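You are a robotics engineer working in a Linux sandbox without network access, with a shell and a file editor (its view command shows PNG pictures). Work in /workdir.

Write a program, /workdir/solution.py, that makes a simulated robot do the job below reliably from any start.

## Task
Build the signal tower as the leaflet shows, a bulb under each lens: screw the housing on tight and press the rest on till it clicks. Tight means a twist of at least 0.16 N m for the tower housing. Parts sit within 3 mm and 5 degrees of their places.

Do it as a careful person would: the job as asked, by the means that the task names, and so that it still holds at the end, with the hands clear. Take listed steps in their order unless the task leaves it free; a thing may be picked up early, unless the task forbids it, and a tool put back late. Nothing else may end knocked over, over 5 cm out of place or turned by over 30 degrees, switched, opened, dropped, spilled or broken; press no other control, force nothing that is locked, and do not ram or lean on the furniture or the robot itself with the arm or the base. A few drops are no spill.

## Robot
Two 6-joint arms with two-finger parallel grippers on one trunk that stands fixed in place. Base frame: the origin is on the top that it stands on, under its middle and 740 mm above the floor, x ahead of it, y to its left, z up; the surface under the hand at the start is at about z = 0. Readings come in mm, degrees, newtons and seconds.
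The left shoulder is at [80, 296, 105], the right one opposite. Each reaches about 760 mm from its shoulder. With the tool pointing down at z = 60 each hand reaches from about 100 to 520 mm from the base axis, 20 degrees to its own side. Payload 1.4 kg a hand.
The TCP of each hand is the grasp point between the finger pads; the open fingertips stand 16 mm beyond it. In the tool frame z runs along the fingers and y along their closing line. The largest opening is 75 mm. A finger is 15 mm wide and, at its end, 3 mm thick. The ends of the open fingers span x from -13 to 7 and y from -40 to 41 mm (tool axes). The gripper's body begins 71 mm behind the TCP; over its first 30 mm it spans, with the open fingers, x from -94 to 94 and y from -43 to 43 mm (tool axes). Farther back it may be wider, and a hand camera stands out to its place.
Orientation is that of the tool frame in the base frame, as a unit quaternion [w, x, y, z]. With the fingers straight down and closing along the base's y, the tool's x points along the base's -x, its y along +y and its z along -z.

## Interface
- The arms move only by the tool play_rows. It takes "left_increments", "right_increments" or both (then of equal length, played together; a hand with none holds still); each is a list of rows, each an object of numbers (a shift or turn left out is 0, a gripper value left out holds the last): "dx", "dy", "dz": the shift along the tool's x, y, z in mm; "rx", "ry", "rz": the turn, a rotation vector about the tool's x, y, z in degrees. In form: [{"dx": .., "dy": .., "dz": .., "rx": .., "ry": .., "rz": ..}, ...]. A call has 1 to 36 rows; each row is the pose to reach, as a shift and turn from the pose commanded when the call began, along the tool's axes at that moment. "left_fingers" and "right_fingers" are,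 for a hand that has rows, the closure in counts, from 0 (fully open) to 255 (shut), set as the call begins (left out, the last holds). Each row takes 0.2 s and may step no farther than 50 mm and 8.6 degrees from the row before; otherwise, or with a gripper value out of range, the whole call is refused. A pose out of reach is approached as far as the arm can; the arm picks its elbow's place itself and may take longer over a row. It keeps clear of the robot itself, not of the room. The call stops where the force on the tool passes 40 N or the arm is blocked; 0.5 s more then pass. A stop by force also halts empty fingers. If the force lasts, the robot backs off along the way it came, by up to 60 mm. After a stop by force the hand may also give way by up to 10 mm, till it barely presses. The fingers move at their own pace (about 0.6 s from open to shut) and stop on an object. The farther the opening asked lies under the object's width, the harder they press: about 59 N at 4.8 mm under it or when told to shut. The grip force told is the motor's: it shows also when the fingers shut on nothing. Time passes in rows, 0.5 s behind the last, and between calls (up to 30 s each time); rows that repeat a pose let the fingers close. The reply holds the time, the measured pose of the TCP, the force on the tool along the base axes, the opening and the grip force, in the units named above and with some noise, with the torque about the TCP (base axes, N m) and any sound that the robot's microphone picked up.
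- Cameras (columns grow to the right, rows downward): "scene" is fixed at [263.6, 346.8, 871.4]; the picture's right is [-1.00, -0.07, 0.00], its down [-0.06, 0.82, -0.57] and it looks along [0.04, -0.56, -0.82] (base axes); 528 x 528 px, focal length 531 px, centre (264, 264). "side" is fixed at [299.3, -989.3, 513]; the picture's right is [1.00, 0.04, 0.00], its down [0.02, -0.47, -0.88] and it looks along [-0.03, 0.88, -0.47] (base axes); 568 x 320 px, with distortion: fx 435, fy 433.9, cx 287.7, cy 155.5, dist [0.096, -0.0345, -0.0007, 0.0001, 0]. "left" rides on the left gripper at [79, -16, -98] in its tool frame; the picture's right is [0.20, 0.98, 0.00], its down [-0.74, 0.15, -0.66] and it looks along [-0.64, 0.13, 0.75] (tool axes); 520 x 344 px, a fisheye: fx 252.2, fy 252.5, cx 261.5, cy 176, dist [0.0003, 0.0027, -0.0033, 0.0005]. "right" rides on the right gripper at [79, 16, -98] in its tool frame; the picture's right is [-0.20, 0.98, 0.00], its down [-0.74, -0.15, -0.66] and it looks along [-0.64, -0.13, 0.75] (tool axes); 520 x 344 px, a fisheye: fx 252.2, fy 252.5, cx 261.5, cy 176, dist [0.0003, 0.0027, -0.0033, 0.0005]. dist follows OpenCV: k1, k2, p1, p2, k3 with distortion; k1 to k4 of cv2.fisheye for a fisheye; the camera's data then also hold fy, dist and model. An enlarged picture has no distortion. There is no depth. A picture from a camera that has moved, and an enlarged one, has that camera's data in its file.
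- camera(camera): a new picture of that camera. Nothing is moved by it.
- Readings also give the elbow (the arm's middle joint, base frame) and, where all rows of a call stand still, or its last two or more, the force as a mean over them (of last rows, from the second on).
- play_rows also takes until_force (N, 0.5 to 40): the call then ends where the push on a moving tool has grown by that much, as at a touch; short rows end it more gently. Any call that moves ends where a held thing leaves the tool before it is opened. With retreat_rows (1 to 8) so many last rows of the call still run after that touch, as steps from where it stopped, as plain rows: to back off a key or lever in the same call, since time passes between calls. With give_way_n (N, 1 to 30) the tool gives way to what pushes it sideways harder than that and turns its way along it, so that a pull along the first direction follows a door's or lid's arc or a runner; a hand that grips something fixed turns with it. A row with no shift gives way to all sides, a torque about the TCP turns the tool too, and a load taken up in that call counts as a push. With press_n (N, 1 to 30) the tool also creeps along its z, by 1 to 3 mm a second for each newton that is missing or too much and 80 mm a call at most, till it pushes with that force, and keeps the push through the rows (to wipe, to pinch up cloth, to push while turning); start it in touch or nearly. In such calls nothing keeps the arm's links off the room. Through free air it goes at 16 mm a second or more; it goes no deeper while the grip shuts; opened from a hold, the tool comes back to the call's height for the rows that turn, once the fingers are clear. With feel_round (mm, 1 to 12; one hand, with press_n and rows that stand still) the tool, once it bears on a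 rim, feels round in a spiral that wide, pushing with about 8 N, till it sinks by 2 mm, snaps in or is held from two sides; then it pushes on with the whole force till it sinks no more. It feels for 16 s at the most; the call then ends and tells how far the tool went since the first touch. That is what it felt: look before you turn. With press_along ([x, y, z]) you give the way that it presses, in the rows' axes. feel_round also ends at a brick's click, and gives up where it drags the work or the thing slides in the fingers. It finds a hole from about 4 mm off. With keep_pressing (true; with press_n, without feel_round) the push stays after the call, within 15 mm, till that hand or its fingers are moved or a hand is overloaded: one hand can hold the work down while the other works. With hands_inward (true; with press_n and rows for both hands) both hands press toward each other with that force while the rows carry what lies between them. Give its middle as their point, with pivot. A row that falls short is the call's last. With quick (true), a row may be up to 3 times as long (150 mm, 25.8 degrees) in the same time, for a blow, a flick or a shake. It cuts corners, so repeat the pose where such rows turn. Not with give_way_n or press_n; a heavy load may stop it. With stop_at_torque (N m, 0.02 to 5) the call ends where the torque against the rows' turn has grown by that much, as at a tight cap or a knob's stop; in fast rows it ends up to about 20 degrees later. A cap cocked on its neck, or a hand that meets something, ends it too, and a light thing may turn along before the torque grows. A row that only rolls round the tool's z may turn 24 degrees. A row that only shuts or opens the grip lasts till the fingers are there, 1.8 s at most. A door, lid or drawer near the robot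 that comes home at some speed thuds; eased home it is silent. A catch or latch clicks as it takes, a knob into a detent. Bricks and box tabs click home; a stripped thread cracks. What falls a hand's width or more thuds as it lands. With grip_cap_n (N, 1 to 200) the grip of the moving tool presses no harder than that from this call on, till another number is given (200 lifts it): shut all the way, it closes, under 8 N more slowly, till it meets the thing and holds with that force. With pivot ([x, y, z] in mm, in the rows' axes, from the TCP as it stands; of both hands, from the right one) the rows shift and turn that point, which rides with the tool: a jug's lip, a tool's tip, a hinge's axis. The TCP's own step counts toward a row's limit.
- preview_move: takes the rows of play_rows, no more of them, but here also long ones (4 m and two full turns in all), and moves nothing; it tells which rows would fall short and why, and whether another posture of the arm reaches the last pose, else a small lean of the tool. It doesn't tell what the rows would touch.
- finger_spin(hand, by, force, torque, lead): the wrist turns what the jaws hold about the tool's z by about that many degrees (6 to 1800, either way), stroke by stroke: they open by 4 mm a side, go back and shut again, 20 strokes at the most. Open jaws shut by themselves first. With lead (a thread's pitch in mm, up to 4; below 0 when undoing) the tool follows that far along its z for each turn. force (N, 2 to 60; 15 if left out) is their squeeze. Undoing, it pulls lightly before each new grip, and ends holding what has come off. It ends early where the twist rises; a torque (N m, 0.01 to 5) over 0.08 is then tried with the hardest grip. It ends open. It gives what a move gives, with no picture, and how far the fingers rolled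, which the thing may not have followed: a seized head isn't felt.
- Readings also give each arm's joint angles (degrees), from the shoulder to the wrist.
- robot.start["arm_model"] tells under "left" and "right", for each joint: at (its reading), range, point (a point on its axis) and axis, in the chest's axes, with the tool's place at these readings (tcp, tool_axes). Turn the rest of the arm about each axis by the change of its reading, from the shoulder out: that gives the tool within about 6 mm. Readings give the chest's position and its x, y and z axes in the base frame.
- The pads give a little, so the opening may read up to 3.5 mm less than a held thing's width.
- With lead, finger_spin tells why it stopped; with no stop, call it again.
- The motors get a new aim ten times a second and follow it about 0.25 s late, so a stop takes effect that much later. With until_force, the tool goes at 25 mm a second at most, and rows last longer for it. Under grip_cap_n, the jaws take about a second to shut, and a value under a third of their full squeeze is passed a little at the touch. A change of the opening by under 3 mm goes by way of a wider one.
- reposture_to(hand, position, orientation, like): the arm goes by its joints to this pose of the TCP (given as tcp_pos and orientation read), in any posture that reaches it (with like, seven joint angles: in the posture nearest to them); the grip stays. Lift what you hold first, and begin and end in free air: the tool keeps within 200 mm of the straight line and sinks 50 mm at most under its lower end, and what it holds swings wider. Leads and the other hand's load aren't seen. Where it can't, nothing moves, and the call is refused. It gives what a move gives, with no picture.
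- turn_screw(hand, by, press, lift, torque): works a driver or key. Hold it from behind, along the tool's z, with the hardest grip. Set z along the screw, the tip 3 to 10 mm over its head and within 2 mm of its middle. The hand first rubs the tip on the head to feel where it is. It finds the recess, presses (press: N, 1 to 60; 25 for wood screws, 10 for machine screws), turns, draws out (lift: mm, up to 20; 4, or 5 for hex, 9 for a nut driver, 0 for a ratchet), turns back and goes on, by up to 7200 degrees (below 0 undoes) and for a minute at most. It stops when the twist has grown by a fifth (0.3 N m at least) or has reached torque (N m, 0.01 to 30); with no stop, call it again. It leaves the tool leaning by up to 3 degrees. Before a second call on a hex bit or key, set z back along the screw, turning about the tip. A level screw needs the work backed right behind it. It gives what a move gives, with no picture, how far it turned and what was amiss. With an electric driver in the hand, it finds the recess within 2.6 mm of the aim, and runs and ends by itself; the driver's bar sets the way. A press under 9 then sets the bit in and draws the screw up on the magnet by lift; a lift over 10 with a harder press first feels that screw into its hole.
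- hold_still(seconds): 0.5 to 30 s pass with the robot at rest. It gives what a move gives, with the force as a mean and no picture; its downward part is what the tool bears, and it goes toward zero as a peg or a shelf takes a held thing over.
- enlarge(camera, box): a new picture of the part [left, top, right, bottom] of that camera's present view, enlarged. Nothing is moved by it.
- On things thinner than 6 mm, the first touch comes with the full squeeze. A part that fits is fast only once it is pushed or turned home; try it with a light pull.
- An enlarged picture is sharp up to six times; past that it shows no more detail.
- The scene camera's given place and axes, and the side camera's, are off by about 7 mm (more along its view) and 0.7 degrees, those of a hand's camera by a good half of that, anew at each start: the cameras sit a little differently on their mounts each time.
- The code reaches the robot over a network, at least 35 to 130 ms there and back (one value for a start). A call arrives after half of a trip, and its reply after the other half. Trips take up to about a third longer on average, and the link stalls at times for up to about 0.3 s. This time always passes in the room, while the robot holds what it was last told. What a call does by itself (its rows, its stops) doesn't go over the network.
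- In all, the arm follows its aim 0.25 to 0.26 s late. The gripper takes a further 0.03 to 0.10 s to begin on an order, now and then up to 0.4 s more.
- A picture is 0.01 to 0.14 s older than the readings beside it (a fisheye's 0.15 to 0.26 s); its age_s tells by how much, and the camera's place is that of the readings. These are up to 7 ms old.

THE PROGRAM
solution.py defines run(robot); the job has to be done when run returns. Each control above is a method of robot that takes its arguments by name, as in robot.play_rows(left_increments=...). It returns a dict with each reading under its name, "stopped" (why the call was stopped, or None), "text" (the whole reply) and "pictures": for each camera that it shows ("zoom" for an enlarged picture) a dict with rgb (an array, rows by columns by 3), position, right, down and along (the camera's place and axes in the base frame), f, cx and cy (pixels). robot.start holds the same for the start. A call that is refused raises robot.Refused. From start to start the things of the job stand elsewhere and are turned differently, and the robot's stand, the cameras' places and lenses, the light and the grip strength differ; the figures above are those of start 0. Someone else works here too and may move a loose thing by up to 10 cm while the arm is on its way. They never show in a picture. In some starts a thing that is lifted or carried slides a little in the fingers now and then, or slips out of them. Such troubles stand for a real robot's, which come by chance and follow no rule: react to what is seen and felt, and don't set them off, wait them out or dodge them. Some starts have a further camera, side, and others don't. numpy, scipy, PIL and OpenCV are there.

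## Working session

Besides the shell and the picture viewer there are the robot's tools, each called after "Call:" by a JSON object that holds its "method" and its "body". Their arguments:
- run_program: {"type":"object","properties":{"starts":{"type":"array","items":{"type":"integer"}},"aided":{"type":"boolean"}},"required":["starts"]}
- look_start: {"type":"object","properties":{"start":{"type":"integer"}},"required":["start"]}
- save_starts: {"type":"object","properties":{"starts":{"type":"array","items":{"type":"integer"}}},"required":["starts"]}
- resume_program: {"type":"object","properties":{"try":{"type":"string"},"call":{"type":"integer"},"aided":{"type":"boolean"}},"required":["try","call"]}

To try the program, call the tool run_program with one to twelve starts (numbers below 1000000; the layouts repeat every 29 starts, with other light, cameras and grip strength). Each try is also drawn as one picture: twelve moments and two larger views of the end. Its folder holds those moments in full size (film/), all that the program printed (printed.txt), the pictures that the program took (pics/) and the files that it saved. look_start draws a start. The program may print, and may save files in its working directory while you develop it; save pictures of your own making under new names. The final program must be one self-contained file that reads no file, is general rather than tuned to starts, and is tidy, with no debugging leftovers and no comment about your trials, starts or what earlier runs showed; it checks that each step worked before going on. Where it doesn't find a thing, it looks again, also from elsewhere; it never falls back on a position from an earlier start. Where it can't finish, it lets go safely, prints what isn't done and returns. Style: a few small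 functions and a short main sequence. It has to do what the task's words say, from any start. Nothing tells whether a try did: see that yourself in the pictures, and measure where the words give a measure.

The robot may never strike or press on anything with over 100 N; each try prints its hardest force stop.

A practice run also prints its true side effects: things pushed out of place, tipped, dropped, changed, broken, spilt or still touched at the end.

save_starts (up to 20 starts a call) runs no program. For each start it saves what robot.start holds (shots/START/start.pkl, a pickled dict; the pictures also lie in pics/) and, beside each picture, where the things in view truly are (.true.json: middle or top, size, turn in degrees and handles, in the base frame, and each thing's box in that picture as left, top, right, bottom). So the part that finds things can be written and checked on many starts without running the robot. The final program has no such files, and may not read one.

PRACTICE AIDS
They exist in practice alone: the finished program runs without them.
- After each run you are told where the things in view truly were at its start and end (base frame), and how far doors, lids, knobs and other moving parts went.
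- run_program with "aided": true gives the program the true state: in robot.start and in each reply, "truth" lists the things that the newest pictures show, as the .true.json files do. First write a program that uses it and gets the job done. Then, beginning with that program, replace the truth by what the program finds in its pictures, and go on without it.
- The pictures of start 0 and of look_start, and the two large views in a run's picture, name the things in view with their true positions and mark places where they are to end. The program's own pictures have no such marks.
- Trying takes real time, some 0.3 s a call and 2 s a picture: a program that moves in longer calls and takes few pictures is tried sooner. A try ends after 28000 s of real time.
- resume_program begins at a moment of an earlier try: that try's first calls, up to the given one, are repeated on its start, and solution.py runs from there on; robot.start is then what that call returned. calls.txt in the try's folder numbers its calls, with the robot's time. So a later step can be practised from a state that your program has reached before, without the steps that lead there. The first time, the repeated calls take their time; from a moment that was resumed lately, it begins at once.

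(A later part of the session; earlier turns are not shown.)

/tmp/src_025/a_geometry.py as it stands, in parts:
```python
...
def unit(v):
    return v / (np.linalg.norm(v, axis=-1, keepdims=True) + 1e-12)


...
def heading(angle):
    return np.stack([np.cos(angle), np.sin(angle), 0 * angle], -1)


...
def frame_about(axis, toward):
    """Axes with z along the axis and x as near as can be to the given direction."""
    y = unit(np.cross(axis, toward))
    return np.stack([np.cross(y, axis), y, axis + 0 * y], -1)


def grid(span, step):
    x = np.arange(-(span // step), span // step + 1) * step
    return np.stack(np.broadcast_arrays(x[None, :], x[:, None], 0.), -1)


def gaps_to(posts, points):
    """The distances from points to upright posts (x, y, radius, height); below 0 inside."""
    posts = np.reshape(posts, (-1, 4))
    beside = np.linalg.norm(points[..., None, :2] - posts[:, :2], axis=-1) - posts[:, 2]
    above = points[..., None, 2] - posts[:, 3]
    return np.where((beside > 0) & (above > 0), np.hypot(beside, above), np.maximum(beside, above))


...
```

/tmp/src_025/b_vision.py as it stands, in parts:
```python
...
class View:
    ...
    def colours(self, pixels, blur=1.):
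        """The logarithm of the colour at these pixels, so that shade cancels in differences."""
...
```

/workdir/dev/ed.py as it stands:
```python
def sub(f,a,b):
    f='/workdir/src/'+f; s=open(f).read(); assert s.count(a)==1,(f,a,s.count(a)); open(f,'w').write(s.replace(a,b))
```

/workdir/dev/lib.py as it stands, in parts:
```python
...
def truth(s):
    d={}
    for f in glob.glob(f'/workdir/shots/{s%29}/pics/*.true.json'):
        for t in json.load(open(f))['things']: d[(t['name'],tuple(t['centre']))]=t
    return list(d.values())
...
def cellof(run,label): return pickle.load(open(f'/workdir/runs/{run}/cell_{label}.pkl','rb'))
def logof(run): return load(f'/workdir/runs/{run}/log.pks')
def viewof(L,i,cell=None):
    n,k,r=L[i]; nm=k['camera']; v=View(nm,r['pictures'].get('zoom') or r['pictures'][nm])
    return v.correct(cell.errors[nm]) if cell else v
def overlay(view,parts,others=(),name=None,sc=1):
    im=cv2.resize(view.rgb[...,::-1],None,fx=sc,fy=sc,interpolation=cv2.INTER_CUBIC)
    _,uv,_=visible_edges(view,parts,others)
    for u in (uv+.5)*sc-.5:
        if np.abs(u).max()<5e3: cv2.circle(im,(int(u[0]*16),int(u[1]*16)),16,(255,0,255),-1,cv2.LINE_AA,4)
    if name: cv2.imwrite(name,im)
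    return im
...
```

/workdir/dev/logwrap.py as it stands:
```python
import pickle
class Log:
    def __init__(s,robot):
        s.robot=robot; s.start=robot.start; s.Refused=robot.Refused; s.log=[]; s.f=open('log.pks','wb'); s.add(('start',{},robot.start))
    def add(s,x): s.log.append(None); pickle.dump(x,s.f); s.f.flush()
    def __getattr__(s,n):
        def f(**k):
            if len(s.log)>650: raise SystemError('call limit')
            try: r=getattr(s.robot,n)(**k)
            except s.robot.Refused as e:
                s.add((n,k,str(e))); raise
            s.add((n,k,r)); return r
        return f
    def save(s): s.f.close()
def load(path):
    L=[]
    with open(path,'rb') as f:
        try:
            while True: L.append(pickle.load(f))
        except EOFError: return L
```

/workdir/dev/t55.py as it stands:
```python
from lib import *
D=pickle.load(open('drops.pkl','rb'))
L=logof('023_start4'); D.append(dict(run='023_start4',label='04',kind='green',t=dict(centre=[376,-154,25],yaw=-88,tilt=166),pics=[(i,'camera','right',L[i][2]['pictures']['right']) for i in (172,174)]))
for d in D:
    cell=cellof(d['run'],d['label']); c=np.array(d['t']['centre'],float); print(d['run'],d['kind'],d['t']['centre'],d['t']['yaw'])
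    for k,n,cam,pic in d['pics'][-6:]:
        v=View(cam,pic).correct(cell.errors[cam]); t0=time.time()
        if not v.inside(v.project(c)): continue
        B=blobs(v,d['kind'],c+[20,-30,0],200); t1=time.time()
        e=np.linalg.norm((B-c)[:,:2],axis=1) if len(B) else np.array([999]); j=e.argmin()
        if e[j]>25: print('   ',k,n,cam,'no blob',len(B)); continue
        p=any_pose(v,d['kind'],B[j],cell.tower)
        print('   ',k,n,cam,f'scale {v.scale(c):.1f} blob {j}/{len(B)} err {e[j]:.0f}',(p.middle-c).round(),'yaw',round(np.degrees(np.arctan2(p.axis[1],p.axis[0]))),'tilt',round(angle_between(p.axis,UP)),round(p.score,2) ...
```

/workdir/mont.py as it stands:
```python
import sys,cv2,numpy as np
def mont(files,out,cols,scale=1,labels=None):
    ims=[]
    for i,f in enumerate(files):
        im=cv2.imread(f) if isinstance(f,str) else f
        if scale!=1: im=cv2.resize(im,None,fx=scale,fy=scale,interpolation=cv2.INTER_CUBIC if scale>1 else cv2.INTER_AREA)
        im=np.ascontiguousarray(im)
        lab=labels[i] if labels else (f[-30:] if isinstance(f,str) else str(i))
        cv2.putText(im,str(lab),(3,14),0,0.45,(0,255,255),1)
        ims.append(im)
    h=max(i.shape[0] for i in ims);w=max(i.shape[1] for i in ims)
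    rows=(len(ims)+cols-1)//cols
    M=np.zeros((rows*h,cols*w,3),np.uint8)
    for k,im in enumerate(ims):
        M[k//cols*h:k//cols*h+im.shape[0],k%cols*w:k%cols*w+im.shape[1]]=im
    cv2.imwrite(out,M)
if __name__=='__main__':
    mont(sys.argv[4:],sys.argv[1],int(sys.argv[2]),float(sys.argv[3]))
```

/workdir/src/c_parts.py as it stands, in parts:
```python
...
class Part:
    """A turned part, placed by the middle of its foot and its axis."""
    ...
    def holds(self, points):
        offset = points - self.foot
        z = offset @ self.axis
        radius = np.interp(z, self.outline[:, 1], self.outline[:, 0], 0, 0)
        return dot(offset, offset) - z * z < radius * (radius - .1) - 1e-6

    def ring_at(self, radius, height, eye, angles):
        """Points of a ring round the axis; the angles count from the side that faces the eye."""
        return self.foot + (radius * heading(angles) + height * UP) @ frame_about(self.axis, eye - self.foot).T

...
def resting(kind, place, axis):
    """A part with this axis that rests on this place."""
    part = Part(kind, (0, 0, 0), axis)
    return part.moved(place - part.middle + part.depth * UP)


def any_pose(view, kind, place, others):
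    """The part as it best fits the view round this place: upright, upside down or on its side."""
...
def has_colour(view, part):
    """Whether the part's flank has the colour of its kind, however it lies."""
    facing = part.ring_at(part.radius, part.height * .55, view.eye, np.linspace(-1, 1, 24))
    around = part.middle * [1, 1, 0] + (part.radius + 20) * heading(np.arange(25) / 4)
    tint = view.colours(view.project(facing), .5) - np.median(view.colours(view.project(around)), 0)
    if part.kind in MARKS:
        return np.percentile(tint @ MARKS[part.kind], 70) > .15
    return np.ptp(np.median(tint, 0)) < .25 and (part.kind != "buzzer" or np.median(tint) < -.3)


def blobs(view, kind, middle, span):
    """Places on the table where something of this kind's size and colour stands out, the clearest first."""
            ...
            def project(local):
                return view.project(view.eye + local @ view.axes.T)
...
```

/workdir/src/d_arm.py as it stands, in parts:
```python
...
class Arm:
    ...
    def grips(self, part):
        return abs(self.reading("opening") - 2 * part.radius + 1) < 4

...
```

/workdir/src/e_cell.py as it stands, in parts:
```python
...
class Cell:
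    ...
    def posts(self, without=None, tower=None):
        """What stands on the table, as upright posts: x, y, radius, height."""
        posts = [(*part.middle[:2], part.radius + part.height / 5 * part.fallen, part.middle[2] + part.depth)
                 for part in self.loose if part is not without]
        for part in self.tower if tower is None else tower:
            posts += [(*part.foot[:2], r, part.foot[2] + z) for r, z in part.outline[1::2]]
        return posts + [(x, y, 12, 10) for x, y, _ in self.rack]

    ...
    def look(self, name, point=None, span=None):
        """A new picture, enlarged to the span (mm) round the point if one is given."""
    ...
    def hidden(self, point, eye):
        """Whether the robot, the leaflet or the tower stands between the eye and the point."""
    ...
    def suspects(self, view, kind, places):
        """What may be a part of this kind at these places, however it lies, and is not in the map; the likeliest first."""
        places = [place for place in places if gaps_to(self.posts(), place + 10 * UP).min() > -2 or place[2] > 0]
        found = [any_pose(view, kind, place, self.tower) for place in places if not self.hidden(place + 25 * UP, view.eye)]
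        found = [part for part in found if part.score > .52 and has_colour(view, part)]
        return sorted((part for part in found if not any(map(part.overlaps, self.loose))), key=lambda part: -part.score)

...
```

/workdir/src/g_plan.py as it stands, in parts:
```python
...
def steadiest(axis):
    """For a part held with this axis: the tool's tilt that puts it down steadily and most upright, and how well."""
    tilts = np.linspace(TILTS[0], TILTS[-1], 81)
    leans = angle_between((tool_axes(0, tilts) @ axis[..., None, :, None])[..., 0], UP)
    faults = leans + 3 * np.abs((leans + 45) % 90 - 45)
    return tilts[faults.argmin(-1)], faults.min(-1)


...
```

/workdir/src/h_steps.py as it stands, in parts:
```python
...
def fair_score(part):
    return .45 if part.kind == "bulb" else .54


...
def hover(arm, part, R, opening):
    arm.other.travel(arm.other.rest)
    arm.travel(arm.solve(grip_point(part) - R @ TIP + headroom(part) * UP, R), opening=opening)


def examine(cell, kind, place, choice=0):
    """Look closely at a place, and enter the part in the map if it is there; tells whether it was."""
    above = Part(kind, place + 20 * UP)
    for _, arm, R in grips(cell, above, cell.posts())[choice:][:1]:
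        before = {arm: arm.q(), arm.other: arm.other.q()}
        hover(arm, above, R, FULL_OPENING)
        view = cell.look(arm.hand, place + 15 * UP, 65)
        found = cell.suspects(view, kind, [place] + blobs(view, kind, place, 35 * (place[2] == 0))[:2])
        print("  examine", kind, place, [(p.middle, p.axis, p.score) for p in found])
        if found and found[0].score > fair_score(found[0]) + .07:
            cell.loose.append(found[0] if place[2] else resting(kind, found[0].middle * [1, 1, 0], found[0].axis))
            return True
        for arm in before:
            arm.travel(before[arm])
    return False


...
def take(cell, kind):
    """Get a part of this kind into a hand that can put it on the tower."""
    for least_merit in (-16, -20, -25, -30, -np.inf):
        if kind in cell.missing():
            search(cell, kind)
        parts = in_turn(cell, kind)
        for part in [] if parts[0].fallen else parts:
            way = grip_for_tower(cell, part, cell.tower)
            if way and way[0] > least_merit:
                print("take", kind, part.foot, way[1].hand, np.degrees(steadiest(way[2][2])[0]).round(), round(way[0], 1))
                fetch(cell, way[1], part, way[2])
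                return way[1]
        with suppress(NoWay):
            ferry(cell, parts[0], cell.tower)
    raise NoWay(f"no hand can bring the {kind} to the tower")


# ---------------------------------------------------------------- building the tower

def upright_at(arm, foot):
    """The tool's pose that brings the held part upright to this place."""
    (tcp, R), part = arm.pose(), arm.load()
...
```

```bash
cd /workdir/dev; cat > t57.py <<'E'
from lib import *
L=logof('027_start10'); cell=cellof('027_start10','07')
for i in range(220,248):
    n,k,r=L[i]; print(i,n,[x for x in k if x!='box'],k.get('camera',''), r['left_tcp_pos'] if n=='play_rows' else '', r['right_tcp_pos'] if n=='play_rows' else '')
E
python3 t57.py
```

```text
220 play_rows ['left_increments']  [115.6, 417.3, 109.4] [191.6, -454.8, 148.8]
221 play_rows ['left_increments', 'left_fingers']  [164.8, 483.4, 153.3] [191.6, -454.7, 148.8]
222 camera ['camera'] left  
223 play_rows ['left_increments', 'left_fingers']  [283.8, 530.3, 83.2] [191.5, -454.8, 148.8]
224 enlarge ['camera'] left  
225 play_rows ['left_increments']  [165.4, 484.0, 153.1] [191.5, -454.8, 148.8]
226 play_rows ['left_increments', 'left_fingers']  [21.9, 506.8, 150.8] [191.6, -454.7, 148.8]
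227 camera ['camera'] left  
228 play_rows ['left_increments']  [195.7, 462.3, 150.4] [191.5, -454.8, 148.8]
229 play_rows ['right_increments', 'right_fingers']  [195.8, 462.5, 150.6] [76.7, -97.1, 150.0]
230 camera ['camera'] right  
231 enlarge ['camera'] scene  
232 play_rows ['right_increments']  [195.9, 462.6, 150.7] [192.9, -454.0, 148.3]
233 play_rows ['left_increments', 'left_fingers']  [141.4, 365.6, 76.0] [192.9, -454.0, 148.4]
234 enlarge ['camera'] left  
235 play_rows ['left_increments']  [195.9, 463.1, 150.3] [193.0, -454.0, 148.4]
236 play_rows ['right_increments']  [195.8, 463.1, 150.2] [77.8, -99.0, 150.7]
237 enlarge ['camera'] scene  
238 enlarge ['camera'] scene  
239 enlarge ['camera'] scene  
240 enlarge ['camera'] scene  
241 enlarge ['camera'] scene  
242 enlarge ['camera'] scene  
243 enlarge ['camera'] scene  
244 enlarge ['camera'] side  
245 enlarge ['camera'] side  
246 enlarge ['camera'] side  
247 play_rows ['right_increments']  [195.7, 462.9, 150.2] [191.3, -453.8, 149.1]
```

```bash
cd /workdir/dev; cat > t57.py <<'E'
from lib import *
L=logof('027_start10'); cell=cellof('027_start10','07'); cell.reply=L[233][2]; v=viewof(L,234,cell)
print([(p.kind,p.foot.round()) for p in cell.loose]); cell.loose=[p for p in cell.loose if p.kind!='bulb']
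place=np.array([148.5,349.9,0]); print(cell.hidden(place+25*UP,v.eye),gaps_to(cell.posts(),place+10*UP).min())
p=any_pose(v,'bulb',place,cell.tower); print(p.middle,p.axis,p.score, has_colour(v,p),blobs(v,'bulb',place,35))
overlay(v,[p],name='/workdir/v/a.png')
print([(round(m),a.hand[0],round(np.degrees(steadiest(R[2])[0]))) for m,a,R in grips(cell,Part('bulb',place),cell.posts())])
print([(round(m),a.hand[0],round(np.degrees(steadiest(R[2])[0]))) for m,a,R in grips(cell,Part('bulb',place+20*UP),cell.posts())])
E
python3 t57.py
```

```text
[('buzzer', array([378., 351.,   0.])), ('red', array([264., 714.,   0.])), ('cap', array([394., 443.,   0.])), ('bulb', array([123., 407.,   0.]))]
False 95.50004651161785
[148.48 348.35  17.4 ] [0. 0. 1.] 0.89015996 False [array([147.1, 349.9,   0. ])]
[(-17, 'l', -30), (-19, 'l', -20), (-19, 'l', -10)]
[(-16, 'l', -30), (-17, 'l', -10), (-17, 'l', -20)]
```

View /workdir/v/a.png

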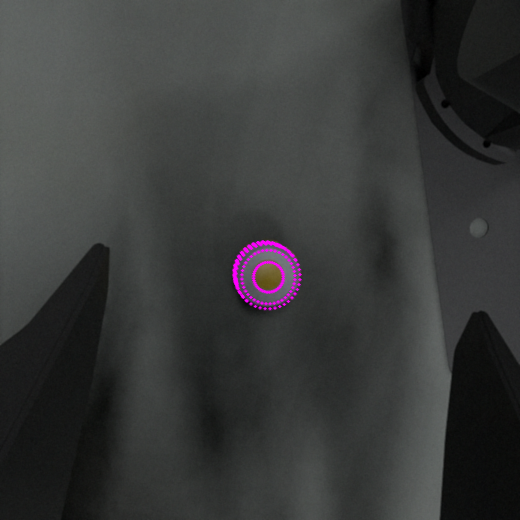

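```bash
cd /workdir/dev; python3 - <<'E'
from ed import sub
sub('c_parts.py','''    """Whether the part's flank has the colour of its kind, however it lies."""
    facing = part.ring_at(part.radius, part.height * .55, view.eye, np.linspace(-1, 1, 24))
''','''    """Whether the part shows the colour of its kind, however it lies."""
    section = part.middle + grid(part.radius, part.radius / 9) @ frame_about(unit(view.eye - part.middle), heading(1.)).T
''')
sub('c_parts.py','view.colours(view.project(facing), .5)','view.colours(view.project(section[part.holds(section)]), .5)')
sub('c_parts.py','MARKS[part.kind], 70) > .15','MARKS[part.kind], 87) > .15')
sub('h_steps.py','''        hover(arm, above, R, FULL_OPENING)
        view = cell.look(arm.hand, place + 15 * UP, 65)
        found = cell.suspects(view, kind, [place] + blobs(view, kind, place, 35 * (place[2] == 0))[:2])
        print("  examine", kind, place, [(p.middle, p.axis, p.score) for p in found])
        if found and found[0].score > fair_score(found[0]) + .07:
            cell.loose.append(found[0] if place[2] else resting(kind, found[0].middle * [1, 1, 0], found[0].axis))
            return True
''','''        with suppress(NoWay):
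            hover(arm, above, R, FULL_OPENING)
            view = cell.look(arm.hand, place + 15 * UP, 65)
            found = cell.suspects(view, kind, [place] + blobs(view, kind, place, 35 * (place[2] == 0))[:2])
            print("  examine", kind, place, [(p.middle, p.axis, p.score) for p in found[:1]])
            if found and found[0].score > fair_score(found[0]) + .07:
                cell.loose.append(found[0] if place[2] else resting(kind, found[0].middle * [1, 1, 0], found[0].axis))
                return True
''')
E
python3 t57.py | sed -n 3p; timeout 500 python3 t55.py | awk '/scale/{print $5, $(NF-2), $(NF-1)}' | sort | awk '{printf "%s %s %s | ", $1,$2,$3}'; python3 - <<'E'
from lib import *
print()
for s in range(29):
    for t in truth(s):
        c=np.array(t['centre']); d=min(np.linalg.norm((c-x)[:2]) for x in SHOULDER.values())
        if d>620 and t['name']!='leaflet': print(s,t['name'],c,round(d),[ (x['centre'],x['yaw']) for x in truth(s) if x['name']=='leaflet'])
E
```

```text
[148.48 348.35  17.4 ] [0. 0. 1.] 0.89015996 True [array([147.1, 349.9,   0. ])]
0.5 0.61 False | 0.5 0.67 False | 0.5 0.68 False | 0.5 0.69 False | 0.6 0.57 False | 0.6 0.58 False | 0.6 0.65 False | 0.6 0.66 False | 0.6 0.69 False | 0.6 0.72 False | 0.6 0.95 True | 0.7 0.67 False | 0.7 0.67 True | 0.7 0.72 False | 0.8 0.56 True | 0.8 0.57 True | 0.8 0.57 True | 0.8 0.59 False | 0.8 0.6 True | 0.8 0.65 True | 0.8 0.66 True | 0.8 0.69 True | 0.9 0.65 True | 0.9 0.68 True | 1.0 0.71 True | 1.6 0.54 True | 1.6 0.54 True | 1.6 0.56 False | 1.6 0.58 True | 1.6 0.62 True | 1.6 0.68 True | 1.6 0.7 True | 1.6 0.92 True | 3.3 0.45 True | 3.3 0.56 True | 3.3 0.65 True | 3.3 0.65 True | 3.3 0.66 True | 3.3 0.7 True | 3.3 0.7 True | 3.3 0.73 True | 3.4 0.86 True | 3.5 0.65 True | 3.5 0.68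 True | 3.5 0.69 True | 3.6 0.59 True | 3.6 0.68 True | 3.6 0.82 True | 
5 lens [783.  27.  21.] 773 [([549.0, 233.0, 133.0], -6.0)]
9 led bulb [743. 165.  13.] 696 [([438.0, -184.0, 133.0], 178.0)]
9 led bulb [698.  44.  13.] 687 [([438.0, -184.0, 133.0], 178.0)]
9 tower cap [768. -19.  10.] 762 [([438.0, -184.0, 133.0], 178.0)]
14 lens [694. 341.  21.] 635 [([590.0, 37.0, 133.0], -138.0)]
23 led bulb [712. 419.  13.] 663 [([573.0, 31.0, 133.0], -146.0)]
25 tower cap [682. 325.  10.] 623 [([520.0, 1.0, 133.0], -129.0)]
27 lens [673. 394.  21.] 620 [([617.0, 66.0, 133.0], -129.0)]
```

Call:
{"method": "look_start", "body": {"start": 5}}

```text
t: 0.0
left_tcp_pos: [305.1, 297.2, 179.6]
left_orientation: [0.242, -0.002, 0.97, -0.003]
left_force: [0.0, -0.2, 0.7]
left_ft_torque: [0.0, -0.02, 0.0]
left_opening: 75.0
left_gripper_force: 0.1
left_joint angles: [0.4, -20.8, 0.0, 110.7, 62.1, 89.9, 0.7]
left_elbow: [-13.9, 301.1, 351.9]
right_tcp_pos: [399.2, -297.3, 130.6]
right_orientation: [0.003, 0.002, 1.0, 0.003]
right_force: [-0.4, -0.6, -0.1]
right_ft_torque: [0.0, 0.0, 0.0]
right_opening: 75.0
right_gripper_force: 0.0
right_joint angles: [0.3, 24.8, 0.0, 72.8, 82.0, 89.7, 0.5]
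right_elbow: [191.1, -299.0, 344.9]
chest position: [-0.1, -0.1, 105.0]
chest axes: [[1.0, 0.0, 0.0], [0.0, 1.0, 0.0], [0.0, 0.0, 1.0]]
pictures: runs/028_start5/pics/000_scene.png, runs/028_start5/pics/000_right.png, runs/028_start5/pics/000_left.png, runs/028_start5/pics/000_side.png
```

Call:
{"method": "look_start", "body": {"start": 9}}

```text
t: 0.0
left_tcp_pos: [396.8, 297.4, 131.9]
left_orientation: [-0.002, -0.002, 1.0, -0.002]
left_force: [-0.8, -0.2, -1.4]
left_ft_torque: [0.0, 0.0, 0.01]
left_opening: 75.0
left_gripper_force: 0.0
left_joint angles: [0.3, 24.8, 0.0, 72.6, 82.7, 89.8, 0.5]
left_elbow: [191.1, 299.0, 345.0]
right_tcp_pos: [399.3, -298.6, 130.8]
right_orientation: [0.003, -0.003, 1.0, 0.002]
right_force: [-0.5, -0.7, -0.4]
right_ft_torque: [0.01, 0.0, 0.01]
right_opening: 75.0
right_gripper_force: 0.0
right_joint angles: [0.2, 24.9, 0.0, 72.7, 82.1, 89.8, -0.1]
right_elbow: [190.9, -299.9, 344.0]
chest position: [0.1, 0.1, 105.0]
chest axes: [[1.0, 0.0, 0.0], [0.0, 1.0, 0.0], [0.0, 0.0, 1.0]]
pictures: runs/029_start9/pics/000_scene.png, runs/029_start9/pics/000_right.png, runs/029_start9/pics/000_left.png, runs/029_start9/pics/000_side.png
```

```bash
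cd /workdir; python3 mont.py v/a.png 2 1.4 runs/028_start5/pics/000_scene.png runs/028_start5/pics/000_side.png runs/029_start9/pics/000_scene.png runs/029_start9/pics/000_side.png; cd dev; python3 - <<'E'
from lib import *
for s in (5,9):
    print(s,[(t['name'][-5:],t['centre']) for t in truth(s)])
E
```

```text
5 [('using', [464.0, -195.0, 21.0]), (' bulb', [198.0, 69.0, 13.0]), ('lens', [783.0, 27.0, 21.0]), (' bulb', [396.0, 75.0, 13.0]), ('lens', [175.0, 135.0, 21.0]), (' bulb', [570.0, -75.0, 13.0]), ('lens', [389.0, -94.0, 21.0]), (' bulb', [445.0, -127.0, 13.0]), ('lens', [295.0, 17.0, 21.0]), ('uzzer', [512.0, 30.0, 16.0]), ('r cap', [34.0, -113.0, 10.0]), ('aflet', [549.0, 233.0, 133.0])]
9 [('using', [52.0, 111.0, 21.0]), (' bulb', [326.0, 230.0, 13.0]), ('lens', [31.0, -112.0, 21.0]), (' bulb', [743.0, 165.0, 13.0]), ('lens', [142.0, 18.0, 21.0]), (' bulb', [698.0, 44.0, 13.0]), ('lens', [240.0, 267.0, 21.0]), (' bulb', [169.0, 97.0, 13.0]), ('lens', [419.0, 163.0, 21.0]), ('uzzer', [275.0, 141.0, 16.0]), ('r cap', [768.0, -19.0, 10.0]), ('aflet', [438.0, -184.0, 133.0])]
```

View /workdir/v/a.png

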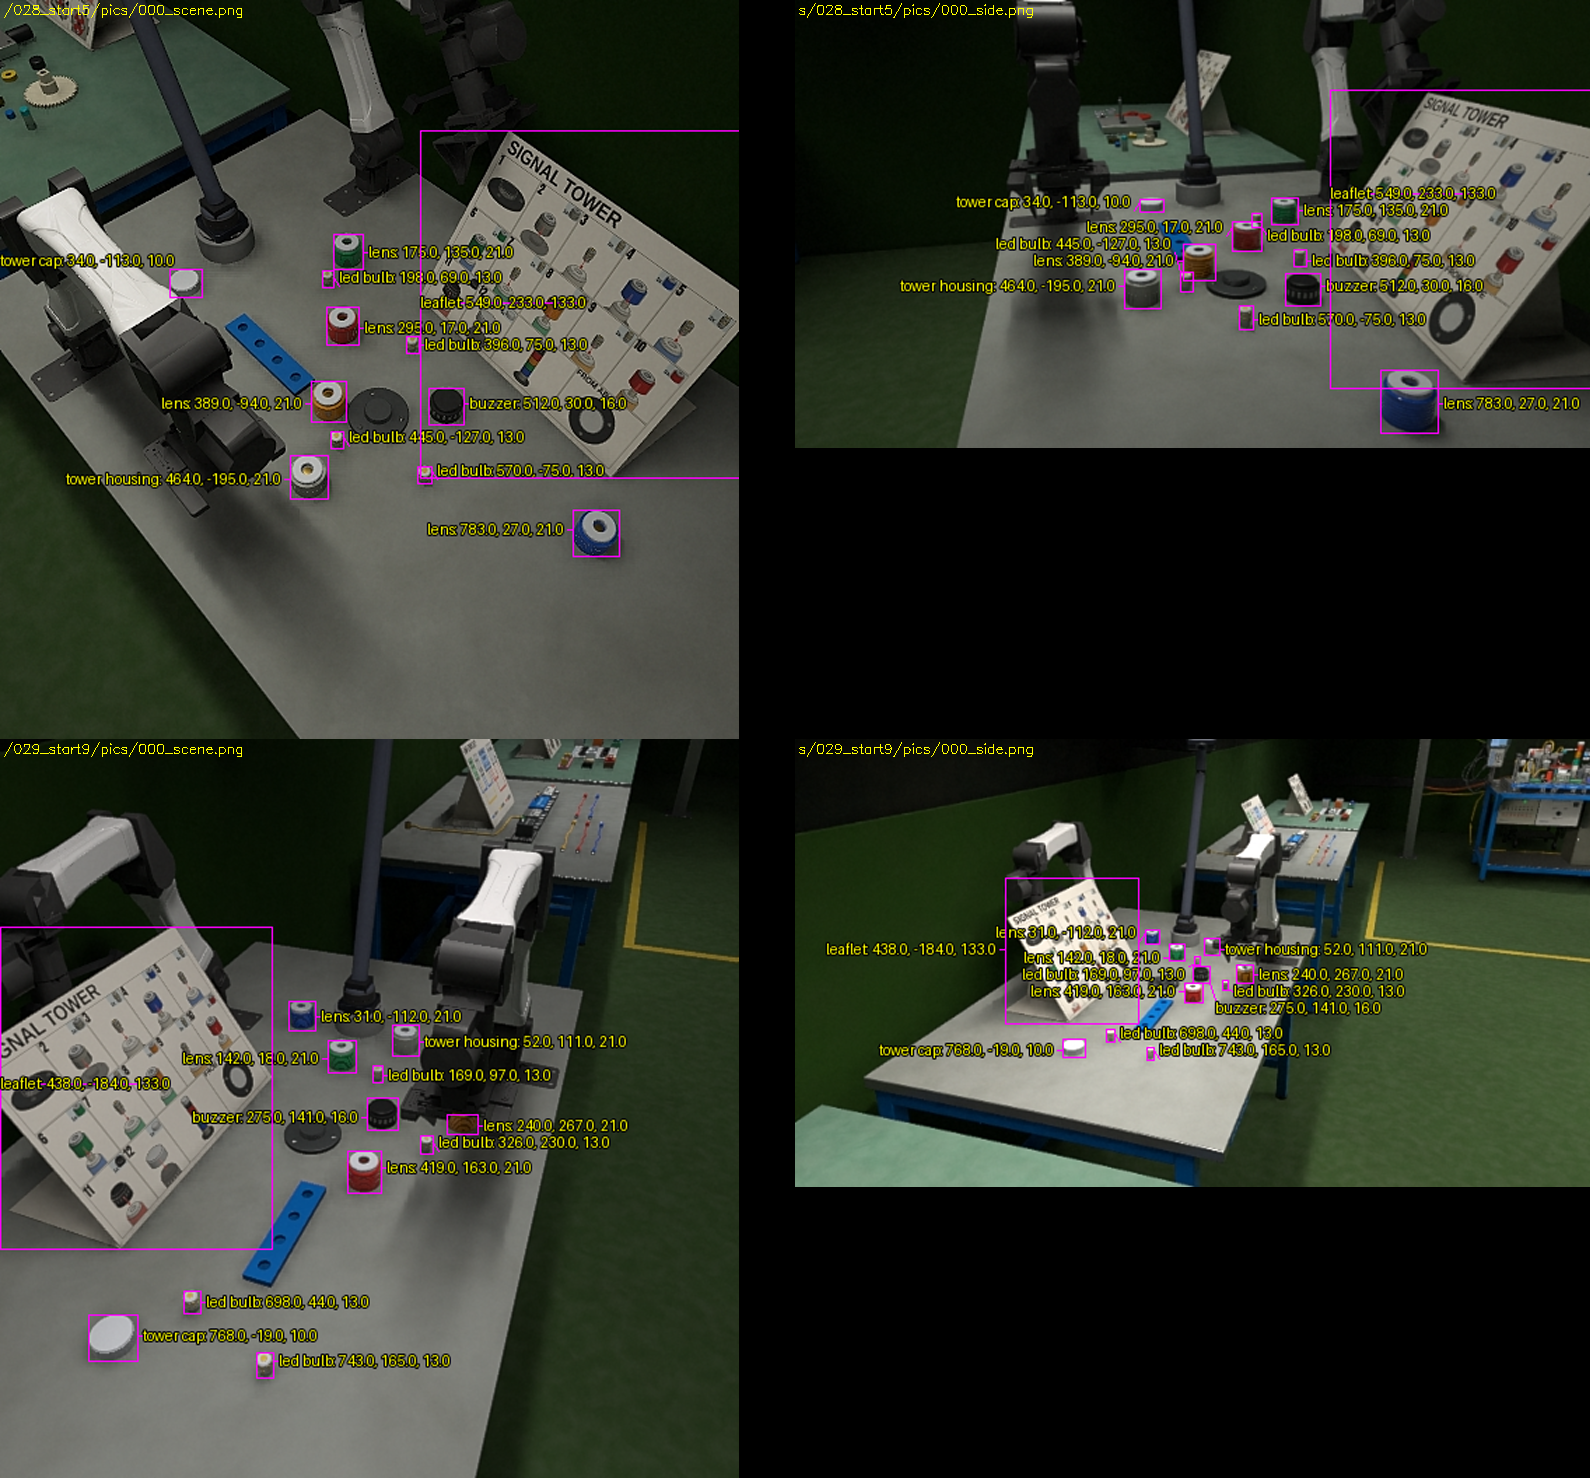

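Call:
{"method": "run_program", "body": {"starts": [52,53,54,55,56,57,43,10,63,67,60,66], "aided": true}}

```text
start 52: the program ran to its end; ended at 640 s after 283 calls; force stops 0; side effects: none; picture: runs/030_start52/film.png
truly, at the start (base frame, mm): tower housing middle [306.0, 73.0, 21.0], turned 30.0 degrees; led bulb middle [361.0, 292.0, 13.0], turned -139.0 degrees; lens middle [421.0, 166.0, 21.0], turned 0.0 degrees; led bulb middle [564.0, 301.0, 13.0], turned -156.0 degrees; lens middle [501.0, 239.0, 21.0], turned 64.0 degrees; led bulb middle [712.0, 419.0, 13.0], turned 80.0 degrees; lens middle [123.0, 72.0, 21.0], turned 127.0 degrees; led bulb middle [656.0, 372.0, 13.0], turned -171.0 degrees; lens middle [490.0, 558.0, 21.0], turned -64.0 degrees; buzzer middle [202.0, 212.0, 16.0], turned 178.0 degrees; tower cap middle [344.0, 408.0, 10.0], turned -51.0 degrees; leaflet middle [573.0, 31.0, 133.0], turned -146.0 degrees
truly, at the end (base frame, mm): tower housing middle [354.0, 212.0, 29.0], turned 48.0 degrees; led bulb middle [354.0, 212.0, 56.0], turned -178.0 degrees; lens middle [354.0, 212.0, 63.0], turned 0.0 degrees; led bulb middle [354.0, 212.0, 90.0], turned -176.0 degrees; lens middle [354.0, 212.0, 97.0], turned 84.0 degrees; led bulb middle [354.0, 212.0, 158.0], turned 62.0 degrees; lens middle [354.0, 212.0, 131.0], turned 147.0 degrees; led bulb middle [354.0, 212.0, 124.0], turned 169.0 degrees; lens middle [354.0, 212.0, 166.0], turned -114.0 degrees; buzzer middle [354.0, 212.0, 195.0], turned 138.0 degrees; tower cap middle [354.0, 212.0, 213.0], turned -91.0 degrees; leaflet middle [573.0, 31.0, 133.0], turned -146.0 degrees
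The tower is built. [1365s cpu 139]

start 53: the program ran to its end; ended at 550 s after 256 calls; force stops 0; side effects: none; picture: runs/030_start53/film.png
truly, at the start (base frame, mm): tower housing middle [267.0, 34.0, 21.0], turned -102.0 degrees; led bulb middle [596.0, 403.0, 13.0], turned -9.0 degrees; lens middle [345.0, 130.0, 21.0], turned 35.0 degrees; led bulb middle [480.0, 533.0, 13.0], turned 50.0 degrees; lens middle [296.0, 468.0, 21.0], turned -65.0 degrees; led bulb middle [520.0, 344.0, 13.0], turned 56.0 degrees; lens middle [134.0, 5.0, 21.0], turned 10.0 degrees; led bulb middle [472.0, 318.0, 13.0], turned 60.0 degrees; lens middle [423.0, 471.0, 21.0], turned -30.0 degrees; buzzer middle [359.0, 315.0, 16.0], turned 53.0 degrees; tower cap middle [541.0, 274.0, 10.0], turned 154.0 degrees; leaflet middle [528.0, 15.0, 133.0], turned -128.0 degrees
truly, at the end (base frame, mm): tower housing middle [354.0, 212.0, 29.0], turned -97.0 degrees; led bulb middle [354.0, 212.0, 124.0], turned -39.0 degrees; lens middle [354.0, 212.0, 63.0], turned 85.0 degrees; led bulb middle [354.0, 212.0, 158.0], turned -1.0 degrees; lens middle [354.0, 212.0, 97.0], turned -124.0 degrees; led bulb middle [354.0, 212.0, 90.0], turned 46.0 degrees; lens middle [354.0, 212.0, 131.0], turned 80.0 degrees; led bulb middle [354.0, 212.0, 56.0], turned 60.0 degrees; lens middle [354.0, 212.0, 166.0], turned -50.0 degrees; buzzer middle [354.0, 212.0, 195.0], turned 33.0 degrees; tower cap middle [354.0, 212.0, 213.0], turned 134.0 degrees; leaflet middle [528.0, 15.0, 133.0], turned -128.0 degrees
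The tower is built. [1242s cpu 132]

start 54: the program ran to its end; ended at 741 s after 305 calls; force stops 0; side effects: none; picture: runs/030_start54/film.png
truly, at the start (base frame, mm): tower housing middle [235.0, 309.0, 21.0], turned -117.0 degrees; led bulb middle [405.0, 145.0, 13.0], turned -132.0 degrees; lens middle [151.0, -94.0, 21.0], turned 1.0 degrees; led bulb middle [627.0, 518.0, 13.0], turned 55.0 degrees; lens middle [581.0, 388.0, 21.0], turned 128.0 degrees; led bulb middle [381.0, 110.0, 13.0], turned -177.0 degrees; lens middle [117.0, 180.0, 21.0], turned 134.0 degrees; led bulb middle [279.0, 188.0, 13.0], turned -81.0 degrees; lens middle [324.0, 497.0, 21.0], turned -125.0 degrees; buzzer middle [473.0, 271.0, 16.0], turned 58.0 degrees; tower cap middle [682.0, 325.0, 10.0], turned -53.0 degrees; leaflet middle [520.0, 1.0, 133.0], turned -129.0 degrees
truly, at the end (base frame, mm): tower housing middle [354.0, 212.0, 29.0], turned -176.0 degrees; led bulb middle [354.0, 212.0, 56.0], turned 178.0 degrees; lens middle [354.0, 212.0, 63.0], turned 51.0 degrees; led bulb middle [354.0, 212.0, 158.0], turned 5.0 degrees; lens middle [354.0, 212.0, 97.0], turned 98.0 degrees; led bulb middle [354.0, 212.0, 90.0], turned -167.0 degrees; lens middle [354.0, 212.0, 131.0], turned 173.0 degrees; led bulb middle [354.0, 212.0, 124.0], turned -117.0 degrees; lens middle [354.0, 212.0, 166.0], turned 176.0 degrees; buzzer middle [354.0, 212.0, 195.0], turned 59.0 degrees; tower cap middle [354.0, 212.0, 213.0], turned -73.0 degrees; leaflet middle [520.0, 1.0, 133.0], turned -129.0 degrees
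trouble: the bulb is not where it was
trouble: the right arm fell short
The tower is built. [1490s cpu 195]

start 55: the program ran to its end; ended at 584 s after 275 calls; force stops 0; side effects: none; picture: runs/030_start55/film.png
truly, at the start (base frame, mm): tower housing middle [267.0, 340.0, 21.0], turned 130.0 degrees; led bulb middle [435.0, 246.0, 13.0], turned 89.0 degrees; lens middle [257.0, -30.0, 21.0], turned 94.0 degrees; led bulb middle [618.0, 500.0, 13.0], turned 5.0 degrees; lens middle [246.0, 251.0, 21.0], turned -13.0 degrees; led bulb middle [272.0, 79.0, 13.0], turned 159.0 degrees; lens middle [220.0, 159.0, 21.0], turned -58.0 degrees; led bulb middle [545.0, 525.0, 13.0], turned 176.0 degrees; lens middle [458.0, 509.0, 21.0], turned -52.0 degrees; buzzer middle [184.0, 69.0, 16.0], turned 124.0 degrees; tower cap middle [650.0, 437.0, 10.0], turned 15.0 degrees; leaflet middle [597.0, 90.0, 133.0], turned -123.0 degrees
truly, at the end (base frame, mm): tower housing middle [354.0, 212.0, 29.0], turned 61.0 degrees; led bulb middle [354.0, 212.0, 56.0], turned 78.0 degrees; lens middle [354.0, 212.0, 63.0], turned 134.0 degrees; lens middle [354.0, 212.0, 97.0], turned -53.0 degrees; led bulb middle [354.0, 212.0, 90.0], turned -170.0 degrees; lens middle [354.0, 212.0, 131.0], turned -68.0 degrees; led bulb middle [354.0, 212.0, 124.0], turned 136.0 degrees; lens middle [354.0, 212.0, 166.0], turned -82.0 degrees; buzzer middle [354.0, 212.0, 195.0], turned 175.0 degrees; tower cap middle [354.0, 212.0, 213.0], turned -15.0 degrees
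The tower is built. [1298s cpu 137]

start 56: the program ran to its end; ended at 583 s after 270 calls; force stops 0; side effects: none; picture: runs/030_start56/film.png
truly, at the start (base frame, mm): tower housing middle [224.0, 114.0, 21.0], turned -31.0 degrees; led bulb middle [257.0, 286.0, 13.0], turned 44.0 degrees; lens middle [44.0, 119.0, 21.0], turned 159.0 degrees; led bulb middle [555.0, 401.0, 13.0], turned -115.0 degrees; lens middle [568.0, 291.0, 21.0], turned 141.0 degrees; led bulb middle [326.0, 523.0, 13.0], turned 7.0 degrees; lens middle [149.0, 16.0, 21.0], turned -31.0 degrees; led bulb middle [284.0, 138.0, 13.0], turned 143.0 degrees; lens middle [673.0, 394.0, 21.0], turned -52.0 degrees; buzzer middle [459.0, 261.0, 16.0], turned 95.0 degrees; tower cap middle [378.0, 434.0, 10.0], turned 42.0 degrees; leaflet middle [617.0, 66.0, 133.0], turned -129.0 degrees
truly, at the end (base frame, mm): tower housing middle [354.0, 212.0, 29.0], turned -28.0 degrees; led bulb middle [354.0, 212.0, 90.0], turned 3.0 degrees; lens middle [354.0, 212.0, 63.0], turned 180.0 degrees; led bulb middle [354.0, 212.0, 124.0], turned -106.0 degrees; lens middle [354.0, 212.0, 97.0], turned 131.0 degrees; led bulb middle [354.0, 212.0, 158.0], turned -43.0 degrees; lens middle [354.0, 212.0, 131.0], turned 29.0 degrees; led bulb middle [354.0, 212.0, 56.0], turned 164.0 degrees; lens middle [354.0, 212.0, 166.0], turned -62.0 degrees; buzzer middle [354.0, 212.0, 195.0], turned 96.0 degrees; tower cap middle [354.0, 212.0, 213.0], turned 2.0 degrees
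The tower is built. [1291s cpu 144]

start 57: the program ran to its end; ended at 622 s after 276 calls; force stops 0; side effects: none; picture: runs/030_start57/film.png
truly, at the start (base frame, mm): tower housing middle [241.0, -327.0, 21.0], turned -31.0 degrees; led bulb middle [329.0, 113.0, 13.0], turned -49.0 degrees; lens middle [209.0, -188.0, 21.0], turned -12.0 degrees; led bulb middle [297.0, 173.0, 13.0], turned 7.0 degrees; lens middle [105.0, 35.0, 21.0], turned -108.0 degrees; led bulb middle [143.0, -55.0, 13.0], turned 3.0 degrees; lens middle [93.0, -129.0, 21.0], turned 134.0 degrees; led bulb middle [337.0, 173.0, 13.0], turned -131.0 degrees; lens middle [288.0, -166.0, 21.0], turned -82.0 degrees; buzzer middle [270.0, 27.0, 16.0], turned 163.0 degrees; tower cap middle [430.0, 238.0, 10.0], turned -178.0 degrees; leaflet middle [523.0, -77.0, 133.0], turned -86.0 degrees
truly, at the end (base frame, mm): tower housing middle [250.0, -50.0, 29.0], turned -10.0 degrees; led bulb middle [250.0, -50.0, 90.0], turned -40.0 degrees; lens middle [250.0, -50.0, 63.0], turned 49.0 degrees; led bulb middle [250.0, -50.0, 124.0], turned -43.0 degrees; lens middle [250.0, -50.0, 97.0], turned -118.0 degrees; led bulb middle [250.0, -50.0, 56.0], turned 22.0 degrees; lens middle [250.0, -50.0, 131.0], turned 174.0 degrees; led bulb middle [250.0, -50.0, 158.0], turned -140.0 degrees; lens middle [250.0, -50.0, 166.0], turned -61.0 degrees; buzzer middle [250.0, -50.0, 195.0], turned -166.0 degrees; tower cap middle [250.0, -50.0, 213.0], turned 132.0 degrees
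trouble: the housing is not where it was
The tower is built. [1335s cpu 152]

start 43: the program ran to its end; ended at 675 s after 302 calls; force stops 0; side effects: none; picture: runs/030_start43/film.png
truly, at the start (base frame, mm): tower housing middle [249.0, 247.0, 21.0], turned -4.0 degrees; led bulb middle [610.0, 313.0, 13.0], turned -157.0 degrees; lens middle [207.0, 48.0, 21.0], turned 125.0 degrees; led bulb middle [445.0, 291.0, 13.0], turned 76.0 degrees; lens middle [503.0, 223.0, 21.0], turned -176.0 degrees; led bulb middle [370.0, 498.0, 13.0], turned -165.0 degrees; lens middle [296.0, 162.0, 21.0], turned 82.0 degrees; led bulb middle [608.0, 258.0, 13.0], turned -22.0 degrees; lens middle [694.0, 341.0, 21.0], turned 160.0 degrees; buzzer middle [264.0, 366.0, 16.0], turned 177.0 degrees; tower cap middle [639.0, 413.0, 10.0], turned -175.0 degrees; leaflet middle [590.0, 37.0, 133.0], turned -138.0 degrees
truly, at the end (base frame, mm): tower housing middle [354.0, 212.0, 29.0], turned 6.0 degrees; led bulb middle [354.0, 212.0, 124.0], turned -166.0 degrees; lens middle [354.0, 212.0, 63.0], turned -175.0 degrees; led bulb middle [354.0, 212.0, 56.0], turned 95.0 degrees; lens middle [354.0, 212.0, 97.0], turned -156.0 degrees; led bulb middle [354.0, 212.0, 158.0], turned 155.0 degrees; lens middle [354.0, 212.0, 131.0], turned 42.0 degrees; led bulb middle [354.0, 212.0, 90.0], turned -42.0 degrees; lens middle [354.0, 212.0, 166.0], turned 150.0 degrees; buzzer middle [354.0, 212.0, 195.0], turned 108.0 degrees; tower cap middle [354.0, 212.0, 213.0], turned 155.0 degrees
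trouble: the top of the tower does not show
The tower is built. [1448s cpu 154]

start 10: the program ran to its end; ended at 692 s after 296 calls; force stops 0; side effects: none; picture: runs/030_start10/film.png
truly, at the start (base frame, mm): tower housing middle [154.0, 209.0, 21.0], turned 76.0 degrees; led bulb middle [192.0, 334.0, 13.0], turned -101.0 degrees; lens middle [203.0, 101.0, 21.0], turned -73.0 degrees; led bulb middle [149.0, 346.0, 13.0], turned 160.0 degrees; lens middle [402.0, 266.0, 21.0], turned -38.0 degrees; led bulb middle [215.0, 227.0, 13.0], turned -153.0 degrees; lens middle [120.0, -14.0, 21.0], turned -128.0 degrees; led bulb middle [121.0, 408.0, 13.0], turned -105.0 degrees; lens middle [263.0, 714.0, 21.0], turned -145.0 degrees; buzzer middle [377.0, 353.0, 16.0], turned 24.0 degrees; tower cap middle [392.0, 444.0, 10.0], turned -106.0 degrees; leaflet middle [593.0, 239.0, 133.0], turned -94.0 degrees
truly, at the end (base frame, mm): tower housing middle [300.0, 300.0, 29.0], turned 98.0 degrees; led bulb middle [300.0, 300.0, 90.0], turned -158.0 degrees; lens middle [300.0, 300.0, 63.0], turned 18.0 degrees; led bulb middle [300.0, 300.0, 124.0], turned 49.0 degrees; lens middle [300.0, 300.0, 97.0], turned -29.0 degrees; led bulb middle [300.0, 300.0, 56.0], turned -152.0 degrees; lens middle [300.0, 300.0, 131.0], turned -8.0 degrees; led bulb middle [300.0, 300.0, 158.0], turned -125.0 degrees; lens middle [300.0, 300.0, 166.0], turned 146.0 degrees; buzzer middle [300.0, 300.0, 195.0], turned 34.0 degrees; tower cap middle [300.0, 300.0, 213.0], turned -126.0 degrees; leaflet middle [593.0, 239.0, 133.0], turned -94.0 degrees
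The tower is built. [1431s cpu 185]

start 63: the program ran to its end; ended at 276 s after 97 calls; force stops 1, the hardest at 50 N; side effects: none; picture: runs/030_start63/film.png
truly, at the start (base frame, mm): tower housing middle [464.0, -195.0, 21.0], turned -118.0 degrees; led bulb middle [198.0, 69.0, 13.0], turned -46.0 degrees; lens middle [783.0, 27.0, 21.0], turned -14.0 degrees; led bulb middle [396.0, 75.0, 13.0], turned -172.0 degrees; lens middle [175.0, 135.0, 21.0], turned 72.0 degrees; led bulb middle [570.0, -75.0, 13.0], turned 69.0 degrees; lens middle [389.0, -94.0, 21.0], turned -172.0 degrees; led bulb middle [445.0, -127.0, 13.0], turned 144.0 degrees; lens middle [295.0, 17.0, 21.0], turned 94.0 degrees; buzzer middle [512.0, 30.0, 16.0], turned 56.0 degrees; tower cap middle [34.0, -113.0, 10.0], turned -178.0 degrees; leaflet middle [549.0, 233.0, 133.0], turned -6.0 degrees
truly, at the end (base frame, mm): tower housing middle [450.0, -50.0, 29.0], turned -123.0 degrees; led bulb middle [198.0, 69.0, 13.0], turned -46.0 degrees; lens middle [783.0, 27.0, 21.0], turned -14.0 degrees; led bulb middle [396.0, 75.0, 13.0], turned -172.0 degrees; lens middle [175.0, 135.0, 21.0], turned 72.0 degrees; led bulb middle [570.0, -75.0, 13.0], turned 69.0 degrees; lens middle [389.0, -94.0, 21.0], turned -172.0 degrees; led bulb middle [450.0, -50.0, 56.0], turned 164.0 degrees; lens middle [295.0, 17.0, 21.0], turned 94.0 degrees; buzzer middle [512.0, 30.0, 16.0], turned 56.0 degrees; tower cap middle [34.0, -113.0, 10.0], turned -178.0 degrees; leaflet middle [551.0, 233.0, 133.0], turned -6.0 degrees
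trouble: the left arm was stopped: stopped in row 8 (left hand): the force on the tool passed its limit at 50 N (the readings are from after the stop); the commanded pose is now the measured one
trouble: no hand can bring the blue to the tower
trouble: no hand can bring the blue to the tower
Not done: blue, bulb, green, bulb, orange, bulb, red, buzzer, cap (it failed again and again). [658s cpu 78]

start 67: the program ran to its end; ended at 365 s after 136 calls; force stops 0; side effects: none; picture: runs/030_start67/film.png
truly, at the start (base frame, mm): tower housing middle [52.0, 111.0, 21.0], turned 124.0 degrees; led bulb middle [326.0, 230.0, 13.0], turned 120.0 degrees; lens middle [31.0, -112.0, 21.0], turned -130.0 degrees; led bulb middle [743.0, 165.0, 13.0], turned -167.0 degrees; lens middle [142.0, 18.0, 21.0], turned -130.0 degrees; led bulb middle [698.0, 44.0, 13.0], turned 56.0 degrees; lens middle [240.0, 267.0, 21.0], turned -50.0 degrees; led bulb middle [169.0, 97.0, 13.0], turned 174.0 degrees; lens middle [419.0, 163.0, 21.0], turned 26.0 degrees; buzzer middle [275.0, 141.0, 16.0], turned 102.0 degrees; tower cap middle [768.0, -19.0, 10.0], turned -69.0 degrees; leaflet middle [437.0, -184.0, 133.0], turned 178.0 degrees
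truly, at the end (base frame, mm): tower housing middle [350.0, 50.0, 29.0], turned 70.0 degrees; led bulb middle [350.0, 50.0, 56.0], turned 90.0 degrees; lens middle [350.0, 50.0, 63.0], turned 0.0 degrees; led bulb middle [743.0, 165.0, 13.0], turned -167.0 degrees; lens middle [350.0, 50.0, 97.0], turned -99.0 degrees; led bulb middle [698.0, 44.0, 13.0], turned 56.0 degrees; lens middle [240.0, 267.0, 21.0], turned -50.0 degrees; led bulb middle [350.0, 50.0, 90.0], turned -136.0 degrees; lens middle [419.0, 163.0, 21.0], turned 26.0 degrees; buzzer middle [275.0, 141.0, 16.0], turned 102.0 degrees; tower cap middle [768.0, -19.0, 10.0], turned -69.0 degrees; leaflet middle [438.0, -184.0, 133.0], turned 178.0 degrees
trouble: no hand can bring the bulb to the tower
trouble: no hand can bring the bulb to the tower
Not done: bulb, orange, bulb, red, buzzer, cap (it failed again and again). [848s cpu 102]

start 60: the program ran to its end; ended at 758 s after 311 calls; force stops 0; side effects: none; picture: runs/030_start60/film.png
truly, at the start (base frame, mm): tower housing middle [389.0, -217.0, 21.0], turned 51.0 degrees; led bulb middle [294.0, 9.0, 13.0], turned 64.0 degrees; lens middle [301.0, -148.0, 21.0], turned -161.0 degrees; led bulb middle [407.0, 133.0, 13.0], turned -80.0 degrees; lens middle [174.0, 452.0, 21.0], turned 77.0 degrees; led bulb middle [350.0, 374.0, 13.0], turned 67.0 degrees; lens middle [179.0, -169.0, 21.0], turned 53.0 degrees; led bulb middle [79.0, 150.0, 13.0], turned -73.0 degrees; lens middle [196.0, 132.0, 21.0], turned 90.0 degrees; buzzer middle [351.0, 224.0, 16.0], turned 129.0 degrees; tower cap middle [260.0, 445.0, 10.0], turned 12.0 degrees; leaflet middle [588.0, 49.0, 133.0], turned -94.0 degrees
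truly, at the end (base frame, mm): tower housing middle [300.0, 100.0, 29.0], turned 91.0 degrees; led bulb middle [300.0, 100.0, 56.0], turned 75.0 degrees; lens middle [300.0, 100.0, 63.0], turned -141.0 degrees; led bulb middle [300.0, 100.0, 90.0], turned -46.0 degrees; lens middle [300.0, 100.0, 97.0], turned -33.0 degrees; led bulb middle [300.0, 100.0, 158.0], turned 37.0 degrees; lens middle [300.0, 100.0, 131.0], turned 93.0 degrees; led bulb middle [300.0, 100.0, 124.0], turned -124.0 degrees; lens middle [300.0, 100.0, 166.0], turned 80.0 degrees; buzzer middle [300.0, 100.0, 195.0], turned 119.0 degrees; tower cap middle [300.0, 100.0, 213.0], turned -68.0 degrees
trouble: the bulb is not where it was
The tower is built. [1529s cpu 195]

start 66: the program ran to its end; ended at 615 s after 277 calls; force stops 0; side effects: none; picture: runs/030_start66/film.png
truly, at the start (base frame, mm): tower housing middle [182.0, 234.0, 21.0], turned -9.0 degrees; led bulb middle [495.0, 341.0, 13.0], turned -128.0 degrees; lens middle [177.0, 50.0, 21.0], turned -48.0 degrees; led bulb middle [233.0, 323.0, 13.0], turned 19.0 degrees; lens middle [547.0, 290.0, 21.0], turned -95.0 degrees; led bulb middle [449.0, 306.0, 13.0], turned 138.0 degrees; lens middle [426.0, 225.0, 21.0], turned -79.0 degrees; led bulb middle [544.0, 503.0, 13.0], turned -95.0 degrees; lens middle [360.0, 531.0, 21.0], turned 62.0 degrees; buzzer middle [349.0, 300.0, 16.0], turned -62.0 degrees; tower cap middle [650.0, 474.0, 10.0], turned -161.0 degrees; leaflet middle [606.0, 77.0, 133.0], turned -130.0 degrees
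truly, at the end (base frame, mm): tower housing middle [354.0, 212.0, 29.0], turned -24.0 degrees; led bulb middle [354.0, 212.0, 124.0], turned -127.0 degrees; lens middle [354.0, 212.0, 63.0], turned -7.0 degrees; led bulb middle [354.0, 212.0, 90.0], turned -52.0 degrees; lens middle [354.0, 212.0, 97.0], turned -105.0 degrees; led bulb middle [354.0, 212.0, 56.0], turned 168.0 degrees; lens middle [354.0, 212.0, 131.0], turned -69.0 degrees; led bulb middle [354.0, 212.0, 158.0], turned -155.0 degrees; lens middle [354.0, 212.0, 166.0], turned 2.0 degrees; buzzer middle [354.0, 212.0, 195.0], turned -3.0 degrees; tower cap middle [630.0, 418.0, 10.0], turned -171.0 degrees
trouble: no hand can bring the cap to the tower
trouble: no hand can bring the cap to the tower
Not done: cap (it failed again and again). [1382s cpu 164]
```

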